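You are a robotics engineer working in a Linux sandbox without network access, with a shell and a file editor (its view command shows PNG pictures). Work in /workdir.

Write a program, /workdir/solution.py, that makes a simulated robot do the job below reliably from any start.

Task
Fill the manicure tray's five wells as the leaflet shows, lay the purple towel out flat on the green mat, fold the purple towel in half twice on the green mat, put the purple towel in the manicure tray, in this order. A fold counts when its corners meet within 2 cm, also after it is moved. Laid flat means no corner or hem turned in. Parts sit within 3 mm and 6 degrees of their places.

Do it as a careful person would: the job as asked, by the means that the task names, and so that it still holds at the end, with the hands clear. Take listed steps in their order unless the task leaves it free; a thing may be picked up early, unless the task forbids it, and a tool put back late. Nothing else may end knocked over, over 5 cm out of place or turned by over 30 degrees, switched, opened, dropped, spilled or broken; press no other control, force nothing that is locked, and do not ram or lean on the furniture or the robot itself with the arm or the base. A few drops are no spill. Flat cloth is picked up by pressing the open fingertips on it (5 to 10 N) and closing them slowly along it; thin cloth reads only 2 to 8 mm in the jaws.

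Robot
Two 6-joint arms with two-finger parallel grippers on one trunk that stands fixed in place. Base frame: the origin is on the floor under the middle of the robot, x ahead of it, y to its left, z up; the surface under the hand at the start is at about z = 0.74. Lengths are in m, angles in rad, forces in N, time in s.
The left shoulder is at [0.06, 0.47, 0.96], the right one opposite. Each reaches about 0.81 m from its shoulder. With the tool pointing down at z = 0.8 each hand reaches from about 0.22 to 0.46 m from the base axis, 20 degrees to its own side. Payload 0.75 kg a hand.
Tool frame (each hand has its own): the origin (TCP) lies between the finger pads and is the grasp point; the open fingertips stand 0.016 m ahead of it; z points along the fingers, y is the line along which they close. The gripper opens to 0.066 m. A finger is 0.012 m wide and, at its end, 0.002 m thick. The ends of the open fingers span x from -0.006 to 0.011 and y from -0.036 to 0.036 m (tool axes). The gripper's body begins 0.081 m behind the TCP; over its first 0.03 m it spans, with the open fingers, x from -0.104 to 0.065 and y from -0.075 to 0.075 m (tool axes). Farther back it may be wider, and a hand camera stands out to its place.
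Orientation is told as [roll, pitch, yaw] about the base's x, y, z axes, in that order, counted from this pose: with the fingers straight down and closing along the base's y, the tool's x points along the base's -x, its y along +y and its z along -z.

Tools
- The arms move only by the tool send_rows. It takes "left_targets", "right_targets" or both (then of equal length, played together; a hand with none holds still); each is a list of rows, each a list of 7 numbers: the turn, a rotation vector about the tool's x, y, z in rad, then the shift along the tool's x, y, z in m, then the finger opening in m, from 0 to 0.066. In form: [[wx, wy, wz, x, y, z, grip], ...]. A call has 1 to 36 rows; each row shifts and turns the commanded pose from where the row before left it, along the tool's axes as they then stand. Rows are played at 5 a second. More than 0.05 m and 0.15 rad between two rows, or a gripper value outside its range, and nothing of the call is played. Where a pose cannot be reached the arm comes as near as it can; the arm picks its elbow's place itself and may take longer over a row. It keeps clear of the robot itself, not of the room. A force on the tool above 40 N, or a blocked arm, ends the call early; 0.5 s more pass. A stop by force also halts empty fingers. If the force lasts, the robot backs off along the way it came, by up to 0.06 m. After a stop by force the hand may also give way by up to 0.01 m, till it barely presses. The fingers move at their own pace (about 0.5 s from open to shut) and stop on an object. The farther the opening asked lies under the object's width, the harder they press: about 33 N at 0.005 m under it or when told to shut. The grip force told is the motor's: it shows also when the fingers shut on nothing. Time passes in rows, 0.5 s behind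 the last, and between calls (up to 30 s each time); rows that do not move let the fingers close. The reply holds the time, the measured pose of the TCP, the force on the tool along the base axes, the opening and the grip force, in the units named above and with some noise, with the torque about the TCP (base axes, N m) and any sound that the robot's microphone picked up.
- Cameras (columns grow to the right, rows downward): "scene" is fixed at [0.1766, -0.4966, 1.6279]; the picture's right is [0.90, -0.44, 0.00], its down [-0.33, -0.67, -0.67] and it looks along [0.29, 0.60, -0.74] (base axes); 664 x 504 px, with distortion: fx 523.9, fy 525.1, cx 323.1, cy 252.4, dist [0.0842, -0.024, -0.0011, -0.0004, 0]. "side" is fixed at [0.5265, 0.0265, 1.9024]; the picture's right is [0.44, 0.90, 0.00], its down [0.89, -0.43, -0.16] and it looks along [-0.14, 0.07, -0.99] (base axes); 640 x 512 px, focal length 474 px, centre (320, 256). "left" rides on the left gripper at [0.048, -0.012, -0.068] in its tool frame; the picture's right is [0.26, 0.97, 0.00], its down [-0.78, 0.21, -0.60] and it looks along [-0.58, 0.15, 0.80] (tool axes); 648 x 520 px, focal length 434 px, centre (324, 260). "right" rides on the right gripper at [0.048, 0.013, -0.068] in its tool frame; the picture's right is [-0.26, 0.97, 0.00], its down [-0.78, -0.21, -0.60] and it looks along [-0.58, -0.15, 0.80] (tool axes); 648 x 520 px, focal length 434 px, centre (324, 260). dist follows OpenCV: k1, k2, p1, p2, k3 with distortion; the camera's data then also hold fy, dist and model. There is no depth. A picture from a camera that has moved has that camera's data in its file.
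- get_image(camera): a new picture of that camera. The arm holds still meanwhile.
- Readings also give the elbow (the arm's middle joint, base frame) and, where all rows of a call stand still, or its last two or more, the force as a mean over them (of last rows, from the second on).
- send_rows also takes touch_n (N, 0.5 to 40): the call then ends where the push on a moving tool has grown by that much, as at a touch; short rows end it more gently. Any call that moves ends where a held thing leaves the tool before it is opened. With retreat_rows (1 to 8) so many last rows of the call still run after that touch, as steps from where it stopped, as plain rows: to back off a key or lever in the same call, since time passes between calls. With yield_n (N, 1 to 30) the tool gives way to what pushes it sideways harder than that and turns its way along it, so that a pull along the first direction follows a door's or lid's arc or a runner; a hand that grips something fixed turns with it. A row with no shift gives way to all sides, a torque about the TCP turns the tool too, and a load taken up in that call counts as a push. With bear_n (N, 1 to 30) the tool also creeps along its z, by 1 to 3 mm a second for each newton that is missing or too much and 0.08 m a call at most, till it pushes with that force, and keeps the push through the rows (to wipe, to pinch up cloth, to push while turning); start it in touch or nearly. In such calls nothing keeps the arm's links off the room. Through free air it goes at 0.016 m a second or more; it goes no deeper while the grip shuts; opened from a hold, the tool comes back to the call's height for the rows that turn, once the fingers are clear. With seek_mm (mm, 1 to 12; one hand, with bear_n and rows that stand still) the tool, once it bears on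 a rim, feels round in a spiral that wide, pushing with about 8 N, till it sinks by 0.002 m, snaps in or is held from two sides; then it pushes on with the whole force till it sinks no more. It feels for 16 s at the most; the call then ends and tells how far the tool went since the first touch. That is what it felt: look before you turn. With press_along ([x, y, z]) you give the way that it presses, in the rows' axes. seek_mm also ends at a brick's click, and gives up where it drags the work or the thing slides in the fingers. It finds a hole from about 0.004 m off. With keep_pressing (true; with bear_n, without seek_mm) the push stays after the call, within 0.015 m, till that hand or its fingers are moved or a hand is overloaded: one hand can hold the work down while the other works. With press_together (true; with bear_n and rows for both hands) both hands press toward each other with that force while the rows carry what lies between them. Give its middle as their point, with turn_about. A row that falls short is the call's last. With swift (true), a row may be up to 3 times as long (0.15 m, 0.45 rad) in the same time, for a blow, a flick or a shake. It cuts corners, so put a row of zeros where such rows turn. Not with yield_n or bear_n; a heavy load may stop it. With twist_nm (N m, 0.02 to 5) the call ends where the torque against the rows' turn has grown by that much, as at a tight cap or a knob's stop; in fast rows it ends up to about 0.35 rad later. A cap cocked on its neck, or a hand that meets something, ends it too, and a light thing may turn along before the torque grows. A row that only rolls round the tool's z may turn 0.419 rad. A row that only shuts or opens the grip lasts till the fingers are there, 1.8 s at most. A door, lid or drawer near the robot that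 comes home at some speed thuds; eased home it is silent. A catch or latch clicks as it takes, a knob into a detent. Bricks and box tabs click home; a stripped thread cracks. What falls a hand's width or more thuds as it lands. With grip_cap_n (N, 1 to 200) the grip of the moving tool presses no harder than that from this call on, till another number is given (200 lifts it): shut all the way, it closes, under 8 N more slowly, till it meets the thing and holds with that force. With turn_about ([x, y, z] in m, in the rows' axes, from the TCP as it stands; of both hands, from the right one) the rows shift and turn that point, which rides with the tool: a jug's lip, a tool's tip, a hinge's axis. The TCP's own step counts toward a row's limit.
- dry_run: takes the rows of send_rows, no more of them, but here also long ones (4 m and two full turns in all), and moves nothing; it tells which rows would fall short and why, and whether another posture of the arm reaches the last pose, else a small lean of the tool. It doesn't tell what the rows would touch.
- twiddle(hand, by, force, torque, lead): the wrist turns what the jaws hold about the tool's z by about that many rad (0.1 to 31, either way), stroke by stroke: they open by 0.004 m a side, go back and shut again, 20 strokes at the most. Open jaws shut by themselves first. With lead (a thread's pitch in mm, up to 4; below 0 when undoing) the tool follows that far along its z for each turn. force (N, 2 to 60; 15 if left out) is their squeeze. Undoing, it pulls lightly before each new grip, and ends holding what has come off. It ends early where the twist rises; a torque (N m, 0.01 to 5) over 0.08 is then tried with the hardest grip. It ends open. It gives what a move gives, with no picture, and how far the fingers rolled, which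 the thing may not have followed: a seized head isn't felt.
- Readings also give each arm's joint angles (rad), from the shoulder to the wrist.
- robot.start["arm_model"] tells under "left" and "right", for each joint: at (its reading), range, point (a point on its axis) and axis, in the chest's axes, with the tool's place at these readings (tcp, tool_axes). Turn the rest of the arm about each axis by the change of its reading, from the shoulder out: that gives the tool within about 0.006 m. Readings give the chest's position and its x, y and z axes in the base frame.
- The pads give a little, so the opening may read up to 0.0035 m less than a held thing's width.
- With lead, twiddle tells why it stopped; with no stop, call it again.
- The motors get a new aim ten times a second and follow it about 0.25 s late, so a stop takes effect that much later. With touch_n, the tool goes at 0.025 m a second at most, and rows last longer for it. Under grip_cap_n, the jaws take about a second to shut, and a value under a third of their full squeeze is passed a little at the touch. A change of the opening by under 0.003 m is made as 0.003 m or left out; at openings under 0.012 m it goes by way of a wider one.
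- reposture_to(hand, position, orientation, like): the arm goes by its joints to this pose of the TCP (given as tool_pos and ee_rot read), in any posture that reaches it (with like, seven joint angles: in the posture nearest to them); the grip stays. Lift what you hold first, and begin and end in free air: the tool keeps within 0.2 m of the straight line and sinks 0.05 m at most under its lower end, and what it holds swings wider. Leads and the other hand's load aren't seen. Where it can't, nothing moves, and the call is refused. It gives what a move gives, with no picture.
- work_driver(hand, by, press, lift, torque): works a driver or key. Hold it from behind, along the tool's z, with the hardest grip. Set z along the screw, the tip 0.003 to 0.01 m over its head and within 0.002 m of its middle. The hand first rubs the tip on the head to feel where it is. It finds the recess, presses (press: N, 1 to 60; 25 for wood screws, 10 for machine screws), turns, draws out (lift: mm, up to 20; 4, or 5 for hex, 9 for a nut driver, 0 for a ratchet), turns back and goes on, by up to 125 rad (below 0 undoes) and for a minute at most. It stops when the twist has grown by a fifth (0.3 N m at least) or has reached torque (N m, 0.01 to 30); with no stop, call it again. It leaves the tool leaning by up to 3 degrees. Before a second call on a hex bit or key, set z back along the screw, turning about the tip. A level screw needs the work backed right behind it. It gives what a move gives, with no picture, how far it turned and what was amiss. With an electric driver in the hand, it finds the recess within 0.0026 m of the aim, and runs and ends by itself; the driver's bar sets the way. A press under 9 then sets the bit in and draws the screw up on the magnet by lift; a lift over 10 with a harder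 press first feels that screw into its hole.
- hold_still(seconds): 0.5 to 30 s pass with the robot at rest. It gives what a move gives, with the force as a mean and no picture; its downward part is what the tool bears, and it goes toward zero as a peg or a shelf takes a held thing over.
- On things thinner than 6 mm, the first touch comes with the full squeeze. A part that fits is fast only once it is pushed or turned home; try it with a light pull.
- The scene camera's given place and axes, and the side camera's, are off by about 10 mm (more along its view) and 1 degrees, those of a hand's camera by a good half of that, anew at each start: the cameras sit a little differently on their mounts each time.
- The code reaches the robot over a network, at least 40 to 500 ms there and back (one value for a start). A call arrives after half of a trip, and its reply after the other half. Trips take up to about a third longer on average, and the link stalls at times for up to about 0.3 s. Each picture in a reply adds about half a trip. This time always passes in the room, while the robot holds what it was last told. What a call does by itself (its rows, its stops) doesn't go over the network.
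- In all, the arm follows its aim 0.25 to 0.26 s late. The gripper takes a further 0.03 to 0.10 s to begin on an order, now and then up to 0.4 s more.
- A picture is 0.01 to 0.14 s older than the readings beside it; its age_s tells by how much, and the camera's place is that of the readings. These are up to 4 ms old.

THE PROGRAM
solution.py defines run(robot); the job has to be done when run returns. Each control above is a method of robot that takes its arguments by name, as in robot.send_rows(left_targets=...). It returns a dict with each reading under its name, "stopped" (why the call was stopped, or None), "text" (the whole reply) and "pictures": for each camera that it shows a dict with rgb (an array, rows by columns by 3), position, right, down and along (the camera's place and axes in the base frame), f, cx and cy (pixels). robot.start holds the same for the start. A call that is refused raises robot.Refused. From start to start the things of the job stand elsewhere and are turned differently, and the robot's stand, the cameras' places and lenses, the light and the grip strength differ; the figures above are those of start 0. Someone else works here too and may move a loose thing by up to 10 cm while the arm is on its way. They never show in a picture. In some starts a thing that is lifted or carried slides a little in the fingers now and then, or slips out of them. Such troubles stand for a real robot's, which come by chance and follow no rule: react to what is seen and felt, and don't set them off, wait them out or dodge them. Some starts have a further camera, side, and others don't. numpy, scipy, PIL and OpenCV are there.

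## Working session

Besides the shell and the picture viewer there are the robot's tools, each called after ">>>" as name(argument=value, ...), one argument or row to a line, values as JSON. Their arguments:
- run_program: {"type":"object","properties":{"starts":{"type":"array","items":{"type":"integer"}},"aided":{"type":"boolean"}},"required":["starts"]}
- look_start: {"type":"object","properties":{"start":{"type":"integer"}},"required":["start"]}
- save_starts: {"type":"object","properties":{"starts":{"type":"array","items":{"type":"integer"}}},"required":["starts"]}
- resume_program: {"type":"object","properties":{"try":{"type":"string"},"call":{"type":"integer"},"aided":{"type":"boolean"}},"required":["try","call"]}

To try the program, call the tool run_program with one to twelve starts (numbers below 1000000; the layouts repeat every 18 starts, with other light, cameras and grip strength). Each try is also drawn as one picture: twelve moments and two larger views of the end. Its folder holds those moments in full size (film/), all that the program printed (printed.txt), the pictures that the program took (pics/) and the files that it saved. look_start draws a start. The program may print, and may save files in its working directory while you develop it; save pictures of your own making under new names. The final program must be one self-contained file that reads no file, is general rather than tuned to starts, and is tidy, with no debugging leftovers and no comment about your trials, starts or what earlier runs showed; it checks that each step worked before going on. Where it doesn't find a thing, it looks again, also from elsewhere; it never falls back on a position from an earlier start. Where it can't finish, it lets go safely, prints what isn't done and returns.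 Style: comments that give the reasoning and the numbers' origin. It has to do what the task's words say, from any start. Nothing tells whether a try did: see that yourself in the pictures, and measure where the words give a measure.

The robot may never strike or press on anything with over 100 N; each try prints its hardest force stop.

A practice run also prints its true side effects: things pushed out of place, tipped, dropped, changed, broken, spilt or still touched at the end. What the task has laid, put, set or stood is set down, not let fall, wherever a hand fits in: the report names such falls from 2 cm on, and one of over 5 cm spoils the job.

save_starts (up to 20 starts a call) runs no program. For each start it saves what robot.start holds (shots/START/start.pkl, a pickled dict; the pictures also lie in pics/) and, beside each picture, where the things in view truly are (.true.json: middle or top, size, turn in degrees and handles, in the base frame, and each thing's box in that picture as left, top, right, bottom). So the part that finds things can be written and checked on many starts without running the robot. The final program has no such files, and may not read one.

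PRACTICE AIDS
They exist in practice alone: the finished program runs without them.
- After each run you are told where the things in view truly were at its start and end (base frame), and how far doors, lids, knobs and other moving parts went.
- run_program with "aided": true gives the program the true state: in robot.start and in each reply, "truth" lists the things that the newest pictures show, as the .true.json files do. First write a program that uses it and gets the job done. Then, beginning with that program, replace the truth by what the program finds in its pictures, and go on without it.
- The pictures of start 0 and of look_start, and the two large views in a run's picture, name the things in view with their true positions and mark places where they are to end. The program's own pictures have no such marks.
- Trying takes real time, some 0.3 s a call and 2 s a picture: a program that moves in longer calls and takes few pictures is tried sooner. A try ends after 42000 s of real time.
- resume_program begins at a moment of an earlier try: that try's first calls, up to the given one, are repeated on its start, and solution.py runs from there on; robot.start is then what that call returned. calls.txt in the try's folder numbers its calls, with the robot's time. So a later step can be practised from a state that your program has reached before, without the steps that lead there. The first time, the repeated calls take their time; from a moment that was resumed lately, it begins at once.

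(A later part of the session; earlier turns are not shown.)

```bash
cd /workdir && cat exp/r1.py exp/e10.py exp/dbg.py; cat mk.sh last.sh
```

```text
def ridge_plan(self, side, point, across, opening):
    bearing = heading(outward(side, point))
    yaw = bearing + wrap(heading(across) + np.pi / 2 - bearing, np.pi)
    for lean in np.arange(0, 0.8, 0.06) * np.sign(towards(yaw) @ outward(side, point)[:2]):
        R = tool_axes(yaw, lean, yaw)
        tool = Pose(self.bench.ground(point) - R @ NIP, R)
        if self.bench.allows(side, tool, 0.008):
            return (lean ** 2, opening, tool, tool.shifted(at_height(1e-6 * across, 0)))
    return (np.inf, None, None, None)
Hands.ridge_plan = ridge_plan
def snap(t, tag, cams=('scene',)):
    for c in cams: t.rig.look(c)
    note('  ', tag, *['%s w%.1f nip%s' % (k[0], t.rig.width(k) * 1000, (t.rig.tool(k).outer(NIP) * 1000 - [0, 0, 740]).round().astype(int)) for k in t.hands.holding], tw())
def fold1(t, corners, delta=0.0, opening=0.04):
    hands = t.hands
    nr, fr, fl, nl = corners
    away = unit(fr + fl - nr - nl)
    pts = {'left': (nl + fl) / 2, 'right': (nr + fr) / 2}
    pts = {k: p + 0.018 * MIRROR[k] * left_of(away) + delta * away for k, p in pts.items()}
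    hands.pinch({k: hands.ridge_plan(k, p, away, opening) for k, p in pts.items()})
    span = norm(pts['left'] - pts['right']) - 0.003
    l0 = {k: hands.lean(k) for k in pts}
    mat = t.bench.mat.p; y = 0.06; x1 = mat[0] - 0.15
    def carry(stops, lean, **o):
        hands.carry({k: [at_height([x1 + x, y] - INWARD[k] * span / 2, MAT_Z + z) for x, z in stops] for k in pts}, {k: 0.0 for k in pts},
                    {k: l0[k] * (1 - lean) + [lean, 0] for k in pts}, **o)
    carry([(pts['left'][0] - x1, 0.16), (0.22, 0.165)], 0.3, step=0.018, rest=2)
    snap(t, 'hung', ('scene', 'left', 'right'))
    carry([(0.13, 0.115), (0.06, 0.06), (0.0, 0.02)], 0.7, step=0.012)
    snap(t, 'laid', ('scene', 'left', 'right'))
    hands.let_go({k: np.array([-1.0, 0]) for k in pts})
    return t.see(np.array([x1 + 0.07, y]) + [[-.07, -.2], [.07, -.2], [.07, .2], [-.07, .2]], 0.36, MAT_Z + LAYER).quad()
def fold2(t, corners, delta=0.0, opening=0.064, side='left'):
    hands = t.hands
    nr, fr, fl, nl = corners
    along = unit(nl + fl - nr - fr)
    p = corners.mean(axis=0) + delta * along
    hands.pinch({side: hands.ridge_plan(side, p, along, opening)})
    l0 = hands.lean(side)
    y1 = t.bench.mat.p[1] + 0.19
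    def carry(stops, lean, **o):
        hands.carry({side: [at_height([p[0], y1 - y], MAT_Z + z) for y, z in stops]}, {side: np.pi / 2}, {side: l0 * (1 - lean) + [0, -lean]}, **o)
    carry([(y1 - p[1], 0.21), (0.27, 0.215)], 0.2, step=0.018, rest=2)
    snap(t, 'hung', ('scene', 'left'))
    carry([(0.18, 0.165), (0.09, 0.1), (0.0, 0.03)], 0.7, step=0.012)
    snap(t, 'laid', ('scene', 'left'))
    hands.let_go({side: np.array([0, 1.0])})
    return t.see(np.array([p[0], y1 - 0.1]) + [[-.07, -.1], [.07, -.1], [.07, .1], [-.07, .1]], 0.28, MAT_Z + 2 * LAYER).quad()
def rel(tag):
    C=np.array(TRUTH['purple towel']['own_corners'])*1000;C=C[np.argsort(C[:,2])] if 0 else C
    note('RESULT',tag,'spread %.0f'%cdist(C[:,:2],C[:,:2]).max(),*[(c-np.r_[C[:,:2].mean(0),740]).round().astype(int) for c in C])
def fold2e(self, corners, share=0.6, scoop=0.0, lean=0.6, short=0.02):
    hands, side = self.hands, "left"
    near_right, far_right, far_left, near_left = corners
    along = unit(near_left + far_left - near_right - far_right)
    start, end = near_left + share * (far_left - near_left), near_right + share * (far_right - near_right)
    hands.pinch({side: hands.pinch_plan(side, start, -along, 2, slack=0.15, scoop=scoop)})
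    note('lean', hands.lean(side) * 57)
    draw = self.bench.mat.p[1] + 0.02 - end[1]
    draw = min(draw, 0.11 - end[1])
    end = end + draw * along
    faces = {side: heading(-along)}
    hands.carry({side: [at_height(start - 0.02 * along, MAT_Z + 0.1), at_height(start + 0.01 * along, MAT_Z + 0.08 + draw),
                        at_height(end + 0.17 * along, MAT_Z + 0.18), at_height(end + 0.12 * along, MAT_Z + 0.15)]},
                faces, step=0.015)
    hands.spy("high", [side])
    shape = self.see_end(end, 0.1)
    self.bench.travel({OTHER[side]: self.bench.hub(OTHER[side])})
    end += along * np.percentile((shape.outline[norm(shape.outline - end) < 0.05] - end) @ along, 30)
    away = -left_of(along)
    near, far = (shape.corner_near(end + (k - share) * away * TOWEL[0] / 2, along, (1 - 2 * k) * away) for k in (0, 1))
    note('end', near * 1000, far * 1000)
    away = unit(away + unit(far - near))
    along = left_of(away)
    end = far - away * norm(start - far_left) + short * along
    hands.carry({side: [at_height(end + 0.075 * along, MAT_Z + 0.115), at_height(end + 0.03 * along, MAT_Z + 0.07)]},
                {side: heading(-along)}, {side: lean * along}, step=0.015)
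    note('lean', hands.lean(side) * 57)
    hands.settle({side: at_height(end, MAT_Z + 0.026)})
    hands.let_go({side: -along})
    packet = self.see([near, far, far + 0.2 * along, near + 0.2 * along], 0.28, MAT_Z + 2 * LAYER).quad()
    rel('fold2')
    return packet
def fold2(t, corners, delta=0.0, share=0.5, opening=0.064, side='left', lean=0.7, zend=0.03):
    hands = t.hands
    nr, fr, fl, nl = corners
    along = unit(nl + fl - nr - fr)
    p = (nr + nl) / 2 * (1 - share) + (fr + fl) / 2 * share + delta * along
    hands.pinch({side: hands.ridge_plan(side, p, along, opening)})
    l0 = hands.lean(side)
    y1 = t.bench.mat.p[1] + 0.15
    def carry(stops, lean, **o):
        hands.carry({side: [at_height([p[0], y1 - y], MAT_Z + z) for y, z in stops]}, {side: np.pi / 2}, {side: l0 * (1 - lean) + [0, -lean]}, **o)
    carry([(y1 - p[1], 0.23), (0.24, 0.235)], 0.0, step=0.018, rest=2)
    snap(t, 'hung', ('scene', 'left'))
    carry([(0.235, 0.18), (0.16, 0.14)], 0.2, step=0.012)
    snap(t, 'touch')
    carry([(0.08, 0.09)], lean * 0.7, step=0.012)
    snap(t, 'mid')
    carry([(0.0, zend)], lean, step=0.012)
    snap(t, 'laid', ('left',))
    hands.let_go({side: np.array([0, 1.0])})
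    q = t.see(np.array([p[0], y1 - 0.08]) + [[-.07, -.1], [.07, -.1], [.07, .1], [-.07, .1]], 0.28, MAT_Z + 2 * LAYER).quad()
    rel('fold2')
    return q
def side_look(t, point, yaw, lean=0.0, side='left', d=0.2):
    tool = t.bench.viewpoint(side, at_height(point, MAT_Z + 0.01), yaw, d, lean)
    t.bench.travel({side: tool, OTHER[side]: t.bench.hub(OTHER[side])}, rest=1)
    t.rig.look(side)
def rel(tag, q=None):
    C=np.array(TRUTH['purple towel']['own_corners'])*1000
    a=np.array([0,1.]) if q is None else unit(q[2]+q[3]-q[0]-q[1])
    D=(C[:,:2]-C[:,:2].mean(0))@np.array([-left_of(a),a]).T
    note('RESULT',tag,'spread %.0f'%cdist(D,D).max(),*[np.r_[d,c[2]-740].round().astype(int) for d,c in zip(D,C)],'turn %.0f'%(np.degrees(heading(a))-90))
def lay(t, x, lean=0.7, zend=0.025, side='left', drop=0.19, drag=0.05):
    hands = t.hands
    y1 = t.bench.mat.p[1] + 0.15
    def carry(stops, lean, **o):
        hands.carry({side: [at_height([x, y1 - y], MAT_Z + z) for y, z in stops]}, {side: np.pi / 2}, {side: np.array([0, -lean])}, **o)
    carry([(0.1, 0.16), (0.19 + drag, 0.225)], 0.0, step=0.018, rest=2)
    t.rig.retrim(side)
    snap(t, 'hung', ('left',))
    carry([(0.19 + drag, drop), (0.16, drop - 0.05)], 0.2, step=0.012)
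    carry([(0.08, 0.085), (0.0, zend)], lean, step=0.012)
    hands.let_go({side: np.array([0, 1.0])})
    v = hands.glance(np.array([x, y1 - 0.07]) + [[-.08, -.11], [.08, -.11], [.08, .11], [-.08, .11]], [], 0.3)
    q = Footprint(v, MAT_Z + 0.02).quad()
    rel('lay', q); note('quad',*(q*1000))
    return q
def fold2(t, corners, delta=0.0, share=0.5, opening=0.064, side='left', **k):
    nr, fr, fl, nl = corners
    along = unit(nl + fl - nr - fr)
    p = (nr + nl) / 2 * (1 - share) + (fr + fl) / 2 * share + delta * along
    t.hands.pinch({side: t.hands.ridge_plan(side, p, along, opening)})
    return lay(t, p[0], **k)
def regrip(t, corners, lean=0.7, depth=0.03, side='left', opening=0.055):
    nr, fr, fl, nl = corners
    along = unit(nl + fl - nr - fr); rig = t.rig
    p = at_height((nl + fl) / 2 - depth * along, MAT_Z + 0.002 + opening / 2 * np.sin(lean))
    yaw = heading(along) - np.pi / 2
    R = tool_axes(yaw, lean, heading(-along)); tool = Pose(p - R @ NIP, R)
    t.bench.travel({side: tool.shifted(at_height(0.06 * along, 0.07)), 'right': t.bench.hub('right')}, TABLE_Z + 0.16, grips={side: opening})
    rig.creep({side: tool.shifted(at_height(0.03 * along, 0.02))}, [0.6, 1.0])
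    rig.creep({side: tool}, [0.6, 1.0], 0.01)
    rig.set_jaws({side: [0.04, 0.025, 0.012, 0.0, 0.0]}, grip_cap_n=200)
    t.hands.holding[side] = -np.pi / 2
    snap(t, 'regrip', ('left',))
    rig.trim[side][:] = 0
    rig.move(side, tool.shifted(at_height(-0.01 * along, 0.045)), 0.012)
def truthc(t):
    W=t.bench.mat@Pose(at_height(TRUTH['green matT']['top'],.74),np.eye(3)).inv()
    return W.outer(np.array(TRUTH['purple towel']['own_corners']))
def look_packet(t, c, tag):
    v = t.hands.glance(np.array(c) + [[-.08, -.11], [.08, -.11], [.08, .11], [-.08, .11]], [], 0.3)
    q = Footprint(v, MAT_Z + 0.02).quad()
    rel(tag, q); note('quad',*(q*1000))
    return q
def fold2z(t, corners, share=0.52, short=0.022, lean=0.3):
    hands, side = t.hands, "left"
    nr, fr, fl, nl = corners
    along = unit(nl + fl - nr - fr)
    start = nl + share * (fl - nl)
    hands.pinch({side: hands.pinch_plan(side, start, -along, 2, slack=0.15)})
    x, y0, L = start[0], t.bench.mat.p[1] + 0.2, 0.375
    def carry(stops, lean=0.0, **o):
        hands.carry({side: [at_height([x, y0 + y], MAT_Z + z) for y, z in stops]}, {side: -np.pi / 2}, {side: np.array([0, -lean])}, **o)
    carry([(start[1] - y0 - 0.03, 0.15), (-0.03, 0.3), (0, L + 0.04)], step=0.02, rest=3)
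    t.rig.retrim(side)
    snap(t, 'hung', ('scene', 'left'))
    carry([(0, L + 0.015)], step=0.012); t.rig.retrim(side)
    carry([(-0.05, L - 0.015), (-0.11, L - 0.05), (-0.17, L - 0.1), (-0.23, L - 0.17)], step=0.012)
    snap(t, 'half', ('scene',))
    C = truthc(t); C = C[np.argsort(C[:, 2])[:2], :2].mean(axis=0)
    x, y0 = C[0] - norm(fl - start), C[1] - short
    carry([(-0.13, 0.155), (-0.07, 0.11), (-0.025, 0.06)], lean, step=0.012)
    snap(t, 'near', ('left',))
    C = truthc(t); C = C[np.argsort(C[:, 2])[:2], :2].mean(axis=0)
    x, y0 = C[0] - norm(fl - start), C[1] - short
    hands.settle({side: at_height([x, y0], MAT_Z + 0.022)})
    hands.let_go({side: np.array([0, 0.3])})
    return look_packet(t, [x, y0 - 0.08], 'fold2')
def fold2z(t, corners, short=0.022):
    hands, side = t.hands, "left"
    nr, fr, fl, nl = corners
    along = unit(nl + fl - nr - fr); away = -left_of(along)
    start = fl - 0.02 * along
    hands.pinch({side: hands.pinch_plan(side, start, -away, 2, slack=0.1)})
    x, y0, L = start[0] - 0.06, t.bench.mat.p[1] + 0.2, 0.39
    def carry(stops, lean=0.0, **o):
        hands.carry({side: [at_height([x + dx, y0 + y], MAT_Z + z) for dx, y, z in stops]}, {side: np.pi}, {side: np.array([0, lean])}, **o)
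    carry([(0.03, start[1] - y0 - 0.03, 0.15), (0, -0.03, 0.3), (0, 0, L + 0.04)], 0.7, step=0.02, rest=3)
    t.rig.retrim(side)
    snap(t, 'hung', ('scene', 'left'))
    carry([(0, 0, L + 0.015)], .7, step=0.012); t.rig.retrim(side)
    carry([(0, -0.05, L - 0.025), (0.01, -0.11, L - 0.065), (0.025, -0.17, L - 0.115), (0.04, -0.22, L - 0.18)], .3, step=0.012)
    snap(t, 'half', ('scene',))
    C = truthc(t); C = C[np.argsort(C[:, 2])[:2], :2].mean(axis=0)
    x, y0 = C[0] - short, C[1] - 0.02
    carry([(-.02, -0.13, 0.155), (-.03, -0.07, 0.11), (-0.02, -0.02, 0.06)], step=0.012)
    snap(t, 'near', ('left',))
    C = truthc(t); C = C[np.argsort(C[:, 2])[:2], :2].mean(axis=0)
    x, y0 = C[0] - short, C[1] - 0.02
    hands.settle({side: at_height([x, y0], MAT_Z + 0.022)})
    hands.let_go({side: np.array([0.3, 0])})
    return look_packet(t, [x - .05, y0 - 0.08], 'fold2')
def fold2o(t, corners, short=0.024):
    hands, side = t.hands, "left"
    nr, fr, fl, nl = corners
    along = unit(nl + fl - nr - fr); away = -left_of(along)
    start = fl - 0.025 * away
    hands.pinch({side: hands.pinch_plan(side, start, -along, 2, slack=0.1)})
    x, y0 = start
    def carry(stops, lean=0.0, **o):
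        hands.carry({side: [at_height([x + dx, y0 + y], MAT_Z + z) for dx, y, z in stops]}, {side: -np.pi / 2}, {side: np.array([0, lean])}, **o)
    carry([(-0.01, -0.02, 0.1), (-.03, 0.01, 0.27)], step=0.015)
    snap(t, 'hung', ('scene', 'left'))
    C = truthc(t); C = C[np.argsort(C[:, 2])[:2], :2].mean(axis=0)
    x, y0 = C[0] - 0.025, C[1] + short
    carry([(-.03, 0.13, 0.17), (-.03, 0.06, 0.115), (-0.02, 0.015, 0.06)], 0.5, step=0.012)
    snap(t, 'near', ('scene', 'left',))
    hands.settle({side: at_height([x, y0], MAT_Z + 0.024)})
    hands.let_go({side: np.array([0, -1.0])})
    return look_packet(t, [x - .05, y0 + 0.08], 'fold2')
def restow(t, q, edge='end', aside=0.028):
    hands, side = t.hands, "left"
    C = truthc(t)[:, :2]; i = np.argmin(norm(q - C.mean(0)))
    a, b = sorted([q[i - 1] - q[i], q[i - 3] - q[i]], key=norm, reverse=edge == 'end')
    a = unit(unit(a) + np.sign(left_of(b) @ a) * unit(left_of(b))); b = np.sign(left_of(a) @ b) * left_of(a)
    p = a * ((C @ a).min() + 0.006) + b * ((C @ b).mean() + aside)
    hands.pinch({side: hands.pinch_plan(side, p, a, 4, slack=0.2)})
    n = hands.nip(side)[:2]; d = q[i - 2] - n; L = norm(d); d = unit(q.mean(0) - n)
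    def carry(stops, lean=0.0, **o):
        hands.carry({side: [at_height(n + s * L * d, MAT_Z + z * L) for s, z in stops]}, {side: heading(a)}, {side: lean * a}, **o)
    carry([(0.25, 0.6), (0.6, 1.0), (0.9, 1.3)], step=0.018, rest=3)
    snap(t, 'hung', ('scene', 'left'))
    carry([(0.9, 1.02), (0.65, 0.85), (0.35, 0.6), (0.08, 0.32)], 0.3, step=0.012)
    hands.settle({side: at_height(n - 0.01 * d, MAT_Z + 0.018)})
    hands.let_go({side: -0.3 * a})
    return look_packet(t, q.mean(0), 'stow ' + edge)
def ridge_plan(self, side, point, across, opening, least=0.0):
    bearing = heading(outward(side, point))
    yaw = bearing + wrap(heading(across) + np.pi / 2 - bearing, np.pi)
    for lean in np.arange(least, 0.8, 0.06) * np.sign(towards(yaw) @ outward(side, point)[:2]):
        R = tool_axes(yaw, lean, yaw)
        tool = Pose(self.bench.ground(point) - R @ NIP, R)
        if self.bench.allows(side, tool, 0.008):
            return (lean ** 2, opening, tool, tool.shifted(at_height(1e-6 * across, 0)))
    return (np.inf, None, None, None)
Hands.ridge_plan = ridge_plan
def fold1(t, corners, delta=-0.007, opening=0.04):
    hands = t.hands
    nr, fr, fl, nl = corners
    away = unit(fr + fl - nr - nl)
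    pts = {'left': (nl + fl) / 2, 'right': (nr + fr) / 2}
    pts = {k: p + 0.018 * MIRROR[k] * left_of(away) + delta * away for k, p in pts.items()}
    hands.pinch({k: hands.ridge_plan(k, p, away, opening, 0.3) for k, p in pts.items()})
    span = norm(pts['left'] - pts['right']) - 0.003
    l0 = {k: hands.lean(k) for k in pts}
    mat = t.bench.mat.p; y = mat[1] + 0.015; x1 = mat[0] - 0.025; x0 = max(0.23, mat[0] + TABLE_FRONT - 0.03)
    def carry(stops, lean, **o):
        hands.carry({k: [at_height([x, y] - INWARD[k] * span / 2, MAT_Z + z) for x, z in stops] for k in pts}, {k: 0.0 for k in pts},
                    {k: l0[k] + [lean, 0] for k in pts}, **o)
    carry([(pts['left'][0], 0.16), (x0, 0.18)], 0.0, step=0.02, rest=2)
    snap(t, 'hung', ('scene',))
    carry([(x0, 0.125), (x1 - 0.13, 0.1), (x1 - 0.06, 0.06), (x1, 0.02)], -0.5, step=0.012)
    snap(t, 'laid', ('left', 'right')); note('lean', *[hands.lean(k) * 57 for k in pts])
    hands.let_go({k: np.array([1.0, 0]) for k in pts})
    return t.see(np.array([x1 - 0.07, y]) + [[-.07, -.2], [.07, -.2], [.07, .2], [-.07, .2]], 0.36, MAT_Z + LAYER).quad()
def fold2o(t, corners, short=0.022, aside=0.022, lean=0.7):
    hands, side = t.hands, "left"
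    nr, fr, fl, nl = corners
    along = unit(nl + fl - nr - fr); away = -left_of(along)
    start = nl - aside * along
    hands.pinch({side: hands.pinch_plan(side, start, away, 2, slack=0.1)})
    x, y0 = start
    def carry(stops, face, lean, **o):
        hands.carry({side: [at_height([x + dx, y0 + y], MAT_Z + z) for dx, y, z in stops]}, {side: face}, {side: np.array(lean)}, **o)
    carry([(0.04, -0.03, 0.1), (.04, -0.06, 0.21)], -np.pi / 2, (0.7, 0), step=0.015)
    snap(t, 'hung', ('scene', 'left'))
    C = truthc(t); C = C[np.argsort(C[:, 2])[:2], :2].mean(axis=0)
    x, y0 = C[0] + short, C[1] + aside
    carry([(.02, 0.13, 0.17), (.03, 0.06, 0.115), (0.02, 0.015, 0.06)], -np.pi * .99, (lean, 0), step=0.012)
    snap(t, 'near', ('scene', 'left',))
    hands.settle({side: at_height([x, y0], MAT_Z + 0.024)})
    hands.let_go({side: np.array([-1.0, 0])})
    return look_packet(t, [x + .05, y0 + 0.08], 'fold2')
exec(open('/workdir/exp/r1.py').read())
SPYPICS=['laid']
def variant():
    n=int(open('/workdir/variant').read());open('/workdir/variant','w').write(str(n+1));note('variant',n);return n
@spied
def run(robot):
    VERB.clear()
    b,tag,ex=restore(robot);t=Towel(b)
    q=ex['q'] if 'q' in ex and tag!='lay1' else t.see(np.array(TRUTH['purple towel']['own_corners'])[:,:2],.45).quad();note('quad',*(q*1000))
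    q=fold1(t,q);note('quad',*(q*1000),tw());ckpt(b,'f2',q=q)
    q=fold2o(t,q);ckpt(b,'f3',q=q)
    q=restow(t,q,'long')

# ---- development only ----
import pickle, time, traceback
np.set_printoptions(precision=1, suppress=True, linewidth=200)
LOG=[]; TRUTH={}; T0=time.time()
def T_up(r):
    for t in r.get('truth') or []: TRUTH[t['name']+('T' if 'top' in t else '')]=t
class Spy:
    def __init__(s,robot): s._r=robot; s.start=robot.start; s.Refused=robot.Refused; s.n=0; s.t=0; T_up(robot.start)
    def __getattr__(s,name):
        def f(**kw):
            s.n+=1; r=getattr(s._r,name)(**kw); T_up(r); s.t=r.get('t',s.t)
            if name=='get_image': s.pic=r['pictures'][kw['camera']]
            ex={k:r[k] for k in r if k not in s.start and 'allow' not in k and 'mean' not in k and k not in('taken','truth')}
            if ex or r['stopped']: note('!!',name,r['stopped'],ex)
            return r
        return f
SPY=None
import builtins
NOTES=[]
def note(*a): NOTES.append(' '.join(map(str,(f'[{SPY.n} {SPY.t:.0f}s v{len(LOG)}]',)+a)))
def print(*a,**k): note('##',*a)
_look=Rig.look
def look(self,camera,picture=None):
    v=_look(self,camera,picture); p=dict(picture or SPY.pic)
    p['rgb']=cv2.imencode('.png',p['rgb'])[1]
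    v.idx=len(LOG); e=dict(n=SPY.n,cam=camera,pic=p,truth=dict(TRUTH),x=self.cal.x.copy(),slot=self.cal.slot,tools={k:(self.tool(k).p,self.tool(k).R,self.width(k)) for k in SHOULDER})
    LOG.append(e); v.entry=e; LIVE.add(v)
    return v
import weakref
LIVE=weakref.WeakSet()
cv2.setNumThreads(1)
View.__del__=lambda v:hasattr(v,"entry") and freeze(v)
def freeze(v): v.entry.update(pose=(v.pose.p,v.pose.R),gains=v.gains,hidden=np.packbits(v.hidden),joints=v.joints)
Rig.look=look
def dump():
    for v in LIVE: freeze(v)
    pickle.dump(LOG,open('log.pkl','wb'))
def spied(f):
    def run(robot):
        global SPY
        SPY=Spy(robot)
        try: f(SPY)
        except Exception: note(traceback.format_exc()[-900:]);builtins.print(traceback.format_exc()[-200:])
        dump(); note('end real',round(time.time()-T0),'cpu',round(time.process_time()),'MB',__import__('resource').getrusage(0).ru_maxrss//1000);open('notes.txt','w').write('\n'.join(NOTES)+'\n');builtins.print(NOTES[-1])
    return run
NM=dict(zip(PARTS,['remover bottle','nail buffer block','cuticle cream jar','red polish bottle','pink polish bottle']))
def true_pose(b,part):
    if NM[part] not in TRUTH: return None
    W=b.mat@Pose(at_height(TRUTH['green matT']['top'],.74),np.eye(3)).inv();t=TRUTH[NM[part]]
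    return W@Pose(t['centre'],turn_z(np.radians(t['yaw']-90))),t['tilt']
def vs_truth(b,part,pose):
    t=true_pose(b,part)
    if t is None: return ''
    return 'err',(pose.outer(UP*part.height/2)-t[0].p)*1000,'yaw %.0f'%np.degrees(wrap(heading(pose.R[:,0])-heading(t[0].R[:,0]),np.pi/2 if part.square else 2*np.pi)),'tilt %.0f/%s'%(np.degrees(np.arccos(min(1,pose.R[2,2]))),t[1])
def hook(cls,name,after=None,before=None):
    f=getattr(cls,name)
    def g(self,*a,**k):
        if before: before(self,*a)
        r=f(self,*a,**k)
        if after: after(self,r,*a)
        return r
    setattr(cls,name,g)
_fp=fit_part;LAST=[0]
def fit_part(views,part,guesses,modes):
    pose,c=_fp(views,part,guesses,modes);LAST[0]=round(float(c),2)
    for v in views: v.entry['fit']=(PARTS.index(part),pose.p,pose.R,c,guesses[0].p,guesses[0].R,np.array(modes))
    return pose,c
hook(Filling,'locate',lambda s,r,p:note('locate',p.name,r.p*1000,LAST,*vs_truth(s.bench,p,r)))
hook(Filling,'plan',lambda s,r,*a:note('plan',r[0],'lean',LEANS[r[1][1]],r[2].p*1000))
hook(Filling,'expect',lambda s,r,k,*a:note('expect',LAST,'miss',s.rig.miss(k)*1000))
hook(Filling,'measure_hold',lambda s,r,k,*a:note('hold',LAST,'w %.1f'%(s.rig.width(k)*1000),s.bench.loads[k][1].p*1000,'miss',s.rig.miss(k)*1000,*vs_truth(s.bench,s.bench.loads[k][0],r)))
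hook(Filling,'release',before=lambda s,k,p:note('release miss',s.rig.miss(k)*1000,'tray',s.rig.cal.x[s.rig.cal.slot['tray']]*1000))
hook(Bench,'sweep',before=lambda s:note('sweep'))
def _mv(s,r,paths,step=0.03,*a):
    if step<=0.01 and VERB: note('   miss',*[s.miss(k)*1000 for k in paths])
VERB=[1]
hook(Rig,'follow',_mv)
def _tr(s,r,views):
    W=s.mat@Pose(at_height(TRUTH['green matT']['top'],.74),np.eye(3)).inv() if TRUTH else None
    for v in views: v.entry['x']=s.cal.x.copy()
    if W and VERB:
        t=W.inv()@s.tray;tt=TRUTH['manicure tray'];note('   reg',r,'tray err',(t.p-tt['centre'])[:2]*1000,'%.1f'%(np.degrees(heading(t.R[:,0]))-tt['yaw']),tt['centre'])
hook(Bench,'register',_tr)
import os,glob
def _enc(o):
    if isinstance(o,Pose): return ('P',o.p,o.R)
    if isinstance(o,Part): return ('Q',PARTS.index(o))
    if isinstance(o,dict): return ('D',[(_enc(k),_enc(v)) for k,v in o.items()])
    return ('V',o)
def _dec(o):
    return Pose(o[1],o[2]) if o[0]=='P' else PARTS[o[1]] if o[0]=='Q' else {_dec(k):_dec(v) for k,v in o[1]} if o[0]=='D' else o[1]
def ckpt(b,tag,**extra):
    g=b.rig
    d=dict(tag=tag,t=SPY.t,q=np.r_[g.reply['left_joint angles'],g.reply['right_joint angles']],cal=_enc(vars(g.cal)),places=_enc(b.places),extra=_enc(extra),truth=dict(TRUTH),reply={k:v for k,v in g.reply.items() if k!='pictures'},
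           rig=_enc({k:v for k,v in vars(g).items() if k not in('robot','reply','cal')}))
    pickle.dump(d,open(f'ckpt_{SPY.n}.pkl','wb'));note('CKPT',tag)
def restore(robot):
    s=robot.start;best=None
    C=[pickle.load(open(f,'rb')) for f in glob.glob('/workdir/runs/*/ckpt_*.pkl')] if not EMB else pickle.loads(__import__('base64').b64decode(EMB))
    q=np.r_[s['left_joint angles'],s['right_joint angles']] if 'left_joint angles' in s else None
    d=min(C,key=lambda d:abs(d['t']-s['t'])*.01+(0 if q is None else norm(d['q']-q)))
    note('restored',d['tag'],d['t'],s['t'],None if q is None else norm(d['q']-q))
    g=Rig.__new__(Rig);vars(g).update(_dec(d['rig']));g.robot=robot;g.reply=d['reply'];g.cal=Calibration.__new__(Calibration);vars(g.cal).update(_dec(d['cal']))
    b=Bench(g);b.places=_dec(d['places']);TRUTH.update({**d['truth'],**TRUTH})
    return b,d['tag'],_dec(d['extra'])
EMB=None
def tw():
    t=TRUTH.get('purple towel')
    return '' if not t else ' '.join(','.join('%d'%round(x*1000-(740 if i==2 else 0)) for i,x in enumerate(c)) for c in t['own_corners'])+' open %s top %d'%(t['lies_open'],t['top_z']*1000-740)
SPYPICS=[1]
def _spy(s,tag,sides):
    if SPYPICS:
        for k in sides: s.rig.look(k)
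    note('  ',tag,*['%s w%.1f f%.0f miss%s F%s'%(k[0],s.rig.width(k)*1000,s.rig.reply[k+'_finger_force'],s.rig.miss(k)[3:]*1000,s.rig.reply[k+'_contact_force']) for k in sides],tw())
Hands.spy=_spy
def _fpr(s,r,views,*a):
    for v in views: v.entry['pts']=[(at_height(s.outline[::2],MAT_Z+.002),(0,255,255))]
    note('footprint %.4f'%s.area,*['%d,%d:%d'%(*(c[0]*1000),np.degrees(c[2])) for c in s.corners()[:7]],'|',tw())
hook(Footprint,'__init__',_fpr)
hook(Towel,'hang',lambda s,r,k:note('hang',k,'L %.3f'%r,'nip',s.rig.tool(k).outer(NIP)*1000-[0,0,740],tw()))
hook(Towel,'free_hem',lambda s,r,f:note('free_hem',r and ({k:p[2].p*1000 for k,p in r[0].items()},r[1:])))
hook(Towel,'lies_flat',lambda s,r,f:note('flat?',r,*(f.quad()*1000),cdist(f.quad(),f.outline).min(1)*1000))
hook(Towel,'inspect',lambda s,r,c,z:(note('inspect',{k:v[0]*1000 for k,v in c.items()},tw()),[v.entry.update(insp=(c[k],z)) for k in r for v in r[k]]))
for _n in ('fold_lengthwise','fold_across','stow'):
    hook(Towel,_n,before=lambda s,q,_n=_n:(note('quad',*(q*1000)),ckpt(s.bench,_n,q=q)))
hook(Towel,'open_out',before=lambda s,f:ckpt(s.bench,'open_out',at=f.middle))
hook(Towel,'spread',before=lambda s,*a:ckpt(s.bench,'spread',at=s.last_seen))
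def _spy(s,tag,sides):
    if tag in SPYPICS:
        for k in sides: s.rig.look(k)
    note('  ',tag,*['%s w%.1f nip%s miss%s'%(k[0],s.rig.width(k)*1000,(s.rig.tool(k).outer(NIP)*1000-[0,0,740]).round().astype(int),(s.rig.miss(k)[3:]*1000).round().astype(int)) for k in sides],tw() if tag in SPYPICS else '')
Hands.spy=_spy
SPYPICS=['up','laid','high','draped']
#!/bin/sh
cd /workdir; cat src/*.py exp/dbg.py exp/$1.py > solution.py; python3 -c "exec(open('solution.py').read())"; date
#!/bin/sh
# last.sh cols scale first : notes and pictures of the newest run
cd /workdir; d=$(ls runs | tail -1); grep -v "footprint\|!! send_rows None" runs/$d/notes.txt | cut -c1-200; n=$(grep -o ' v[0-9]*\] end' runs/$d/notes.txt | tr -dc 0-9); C=1 python3 show.py $1 $2 $(echo $d | sed s/start//) $3:$n
```

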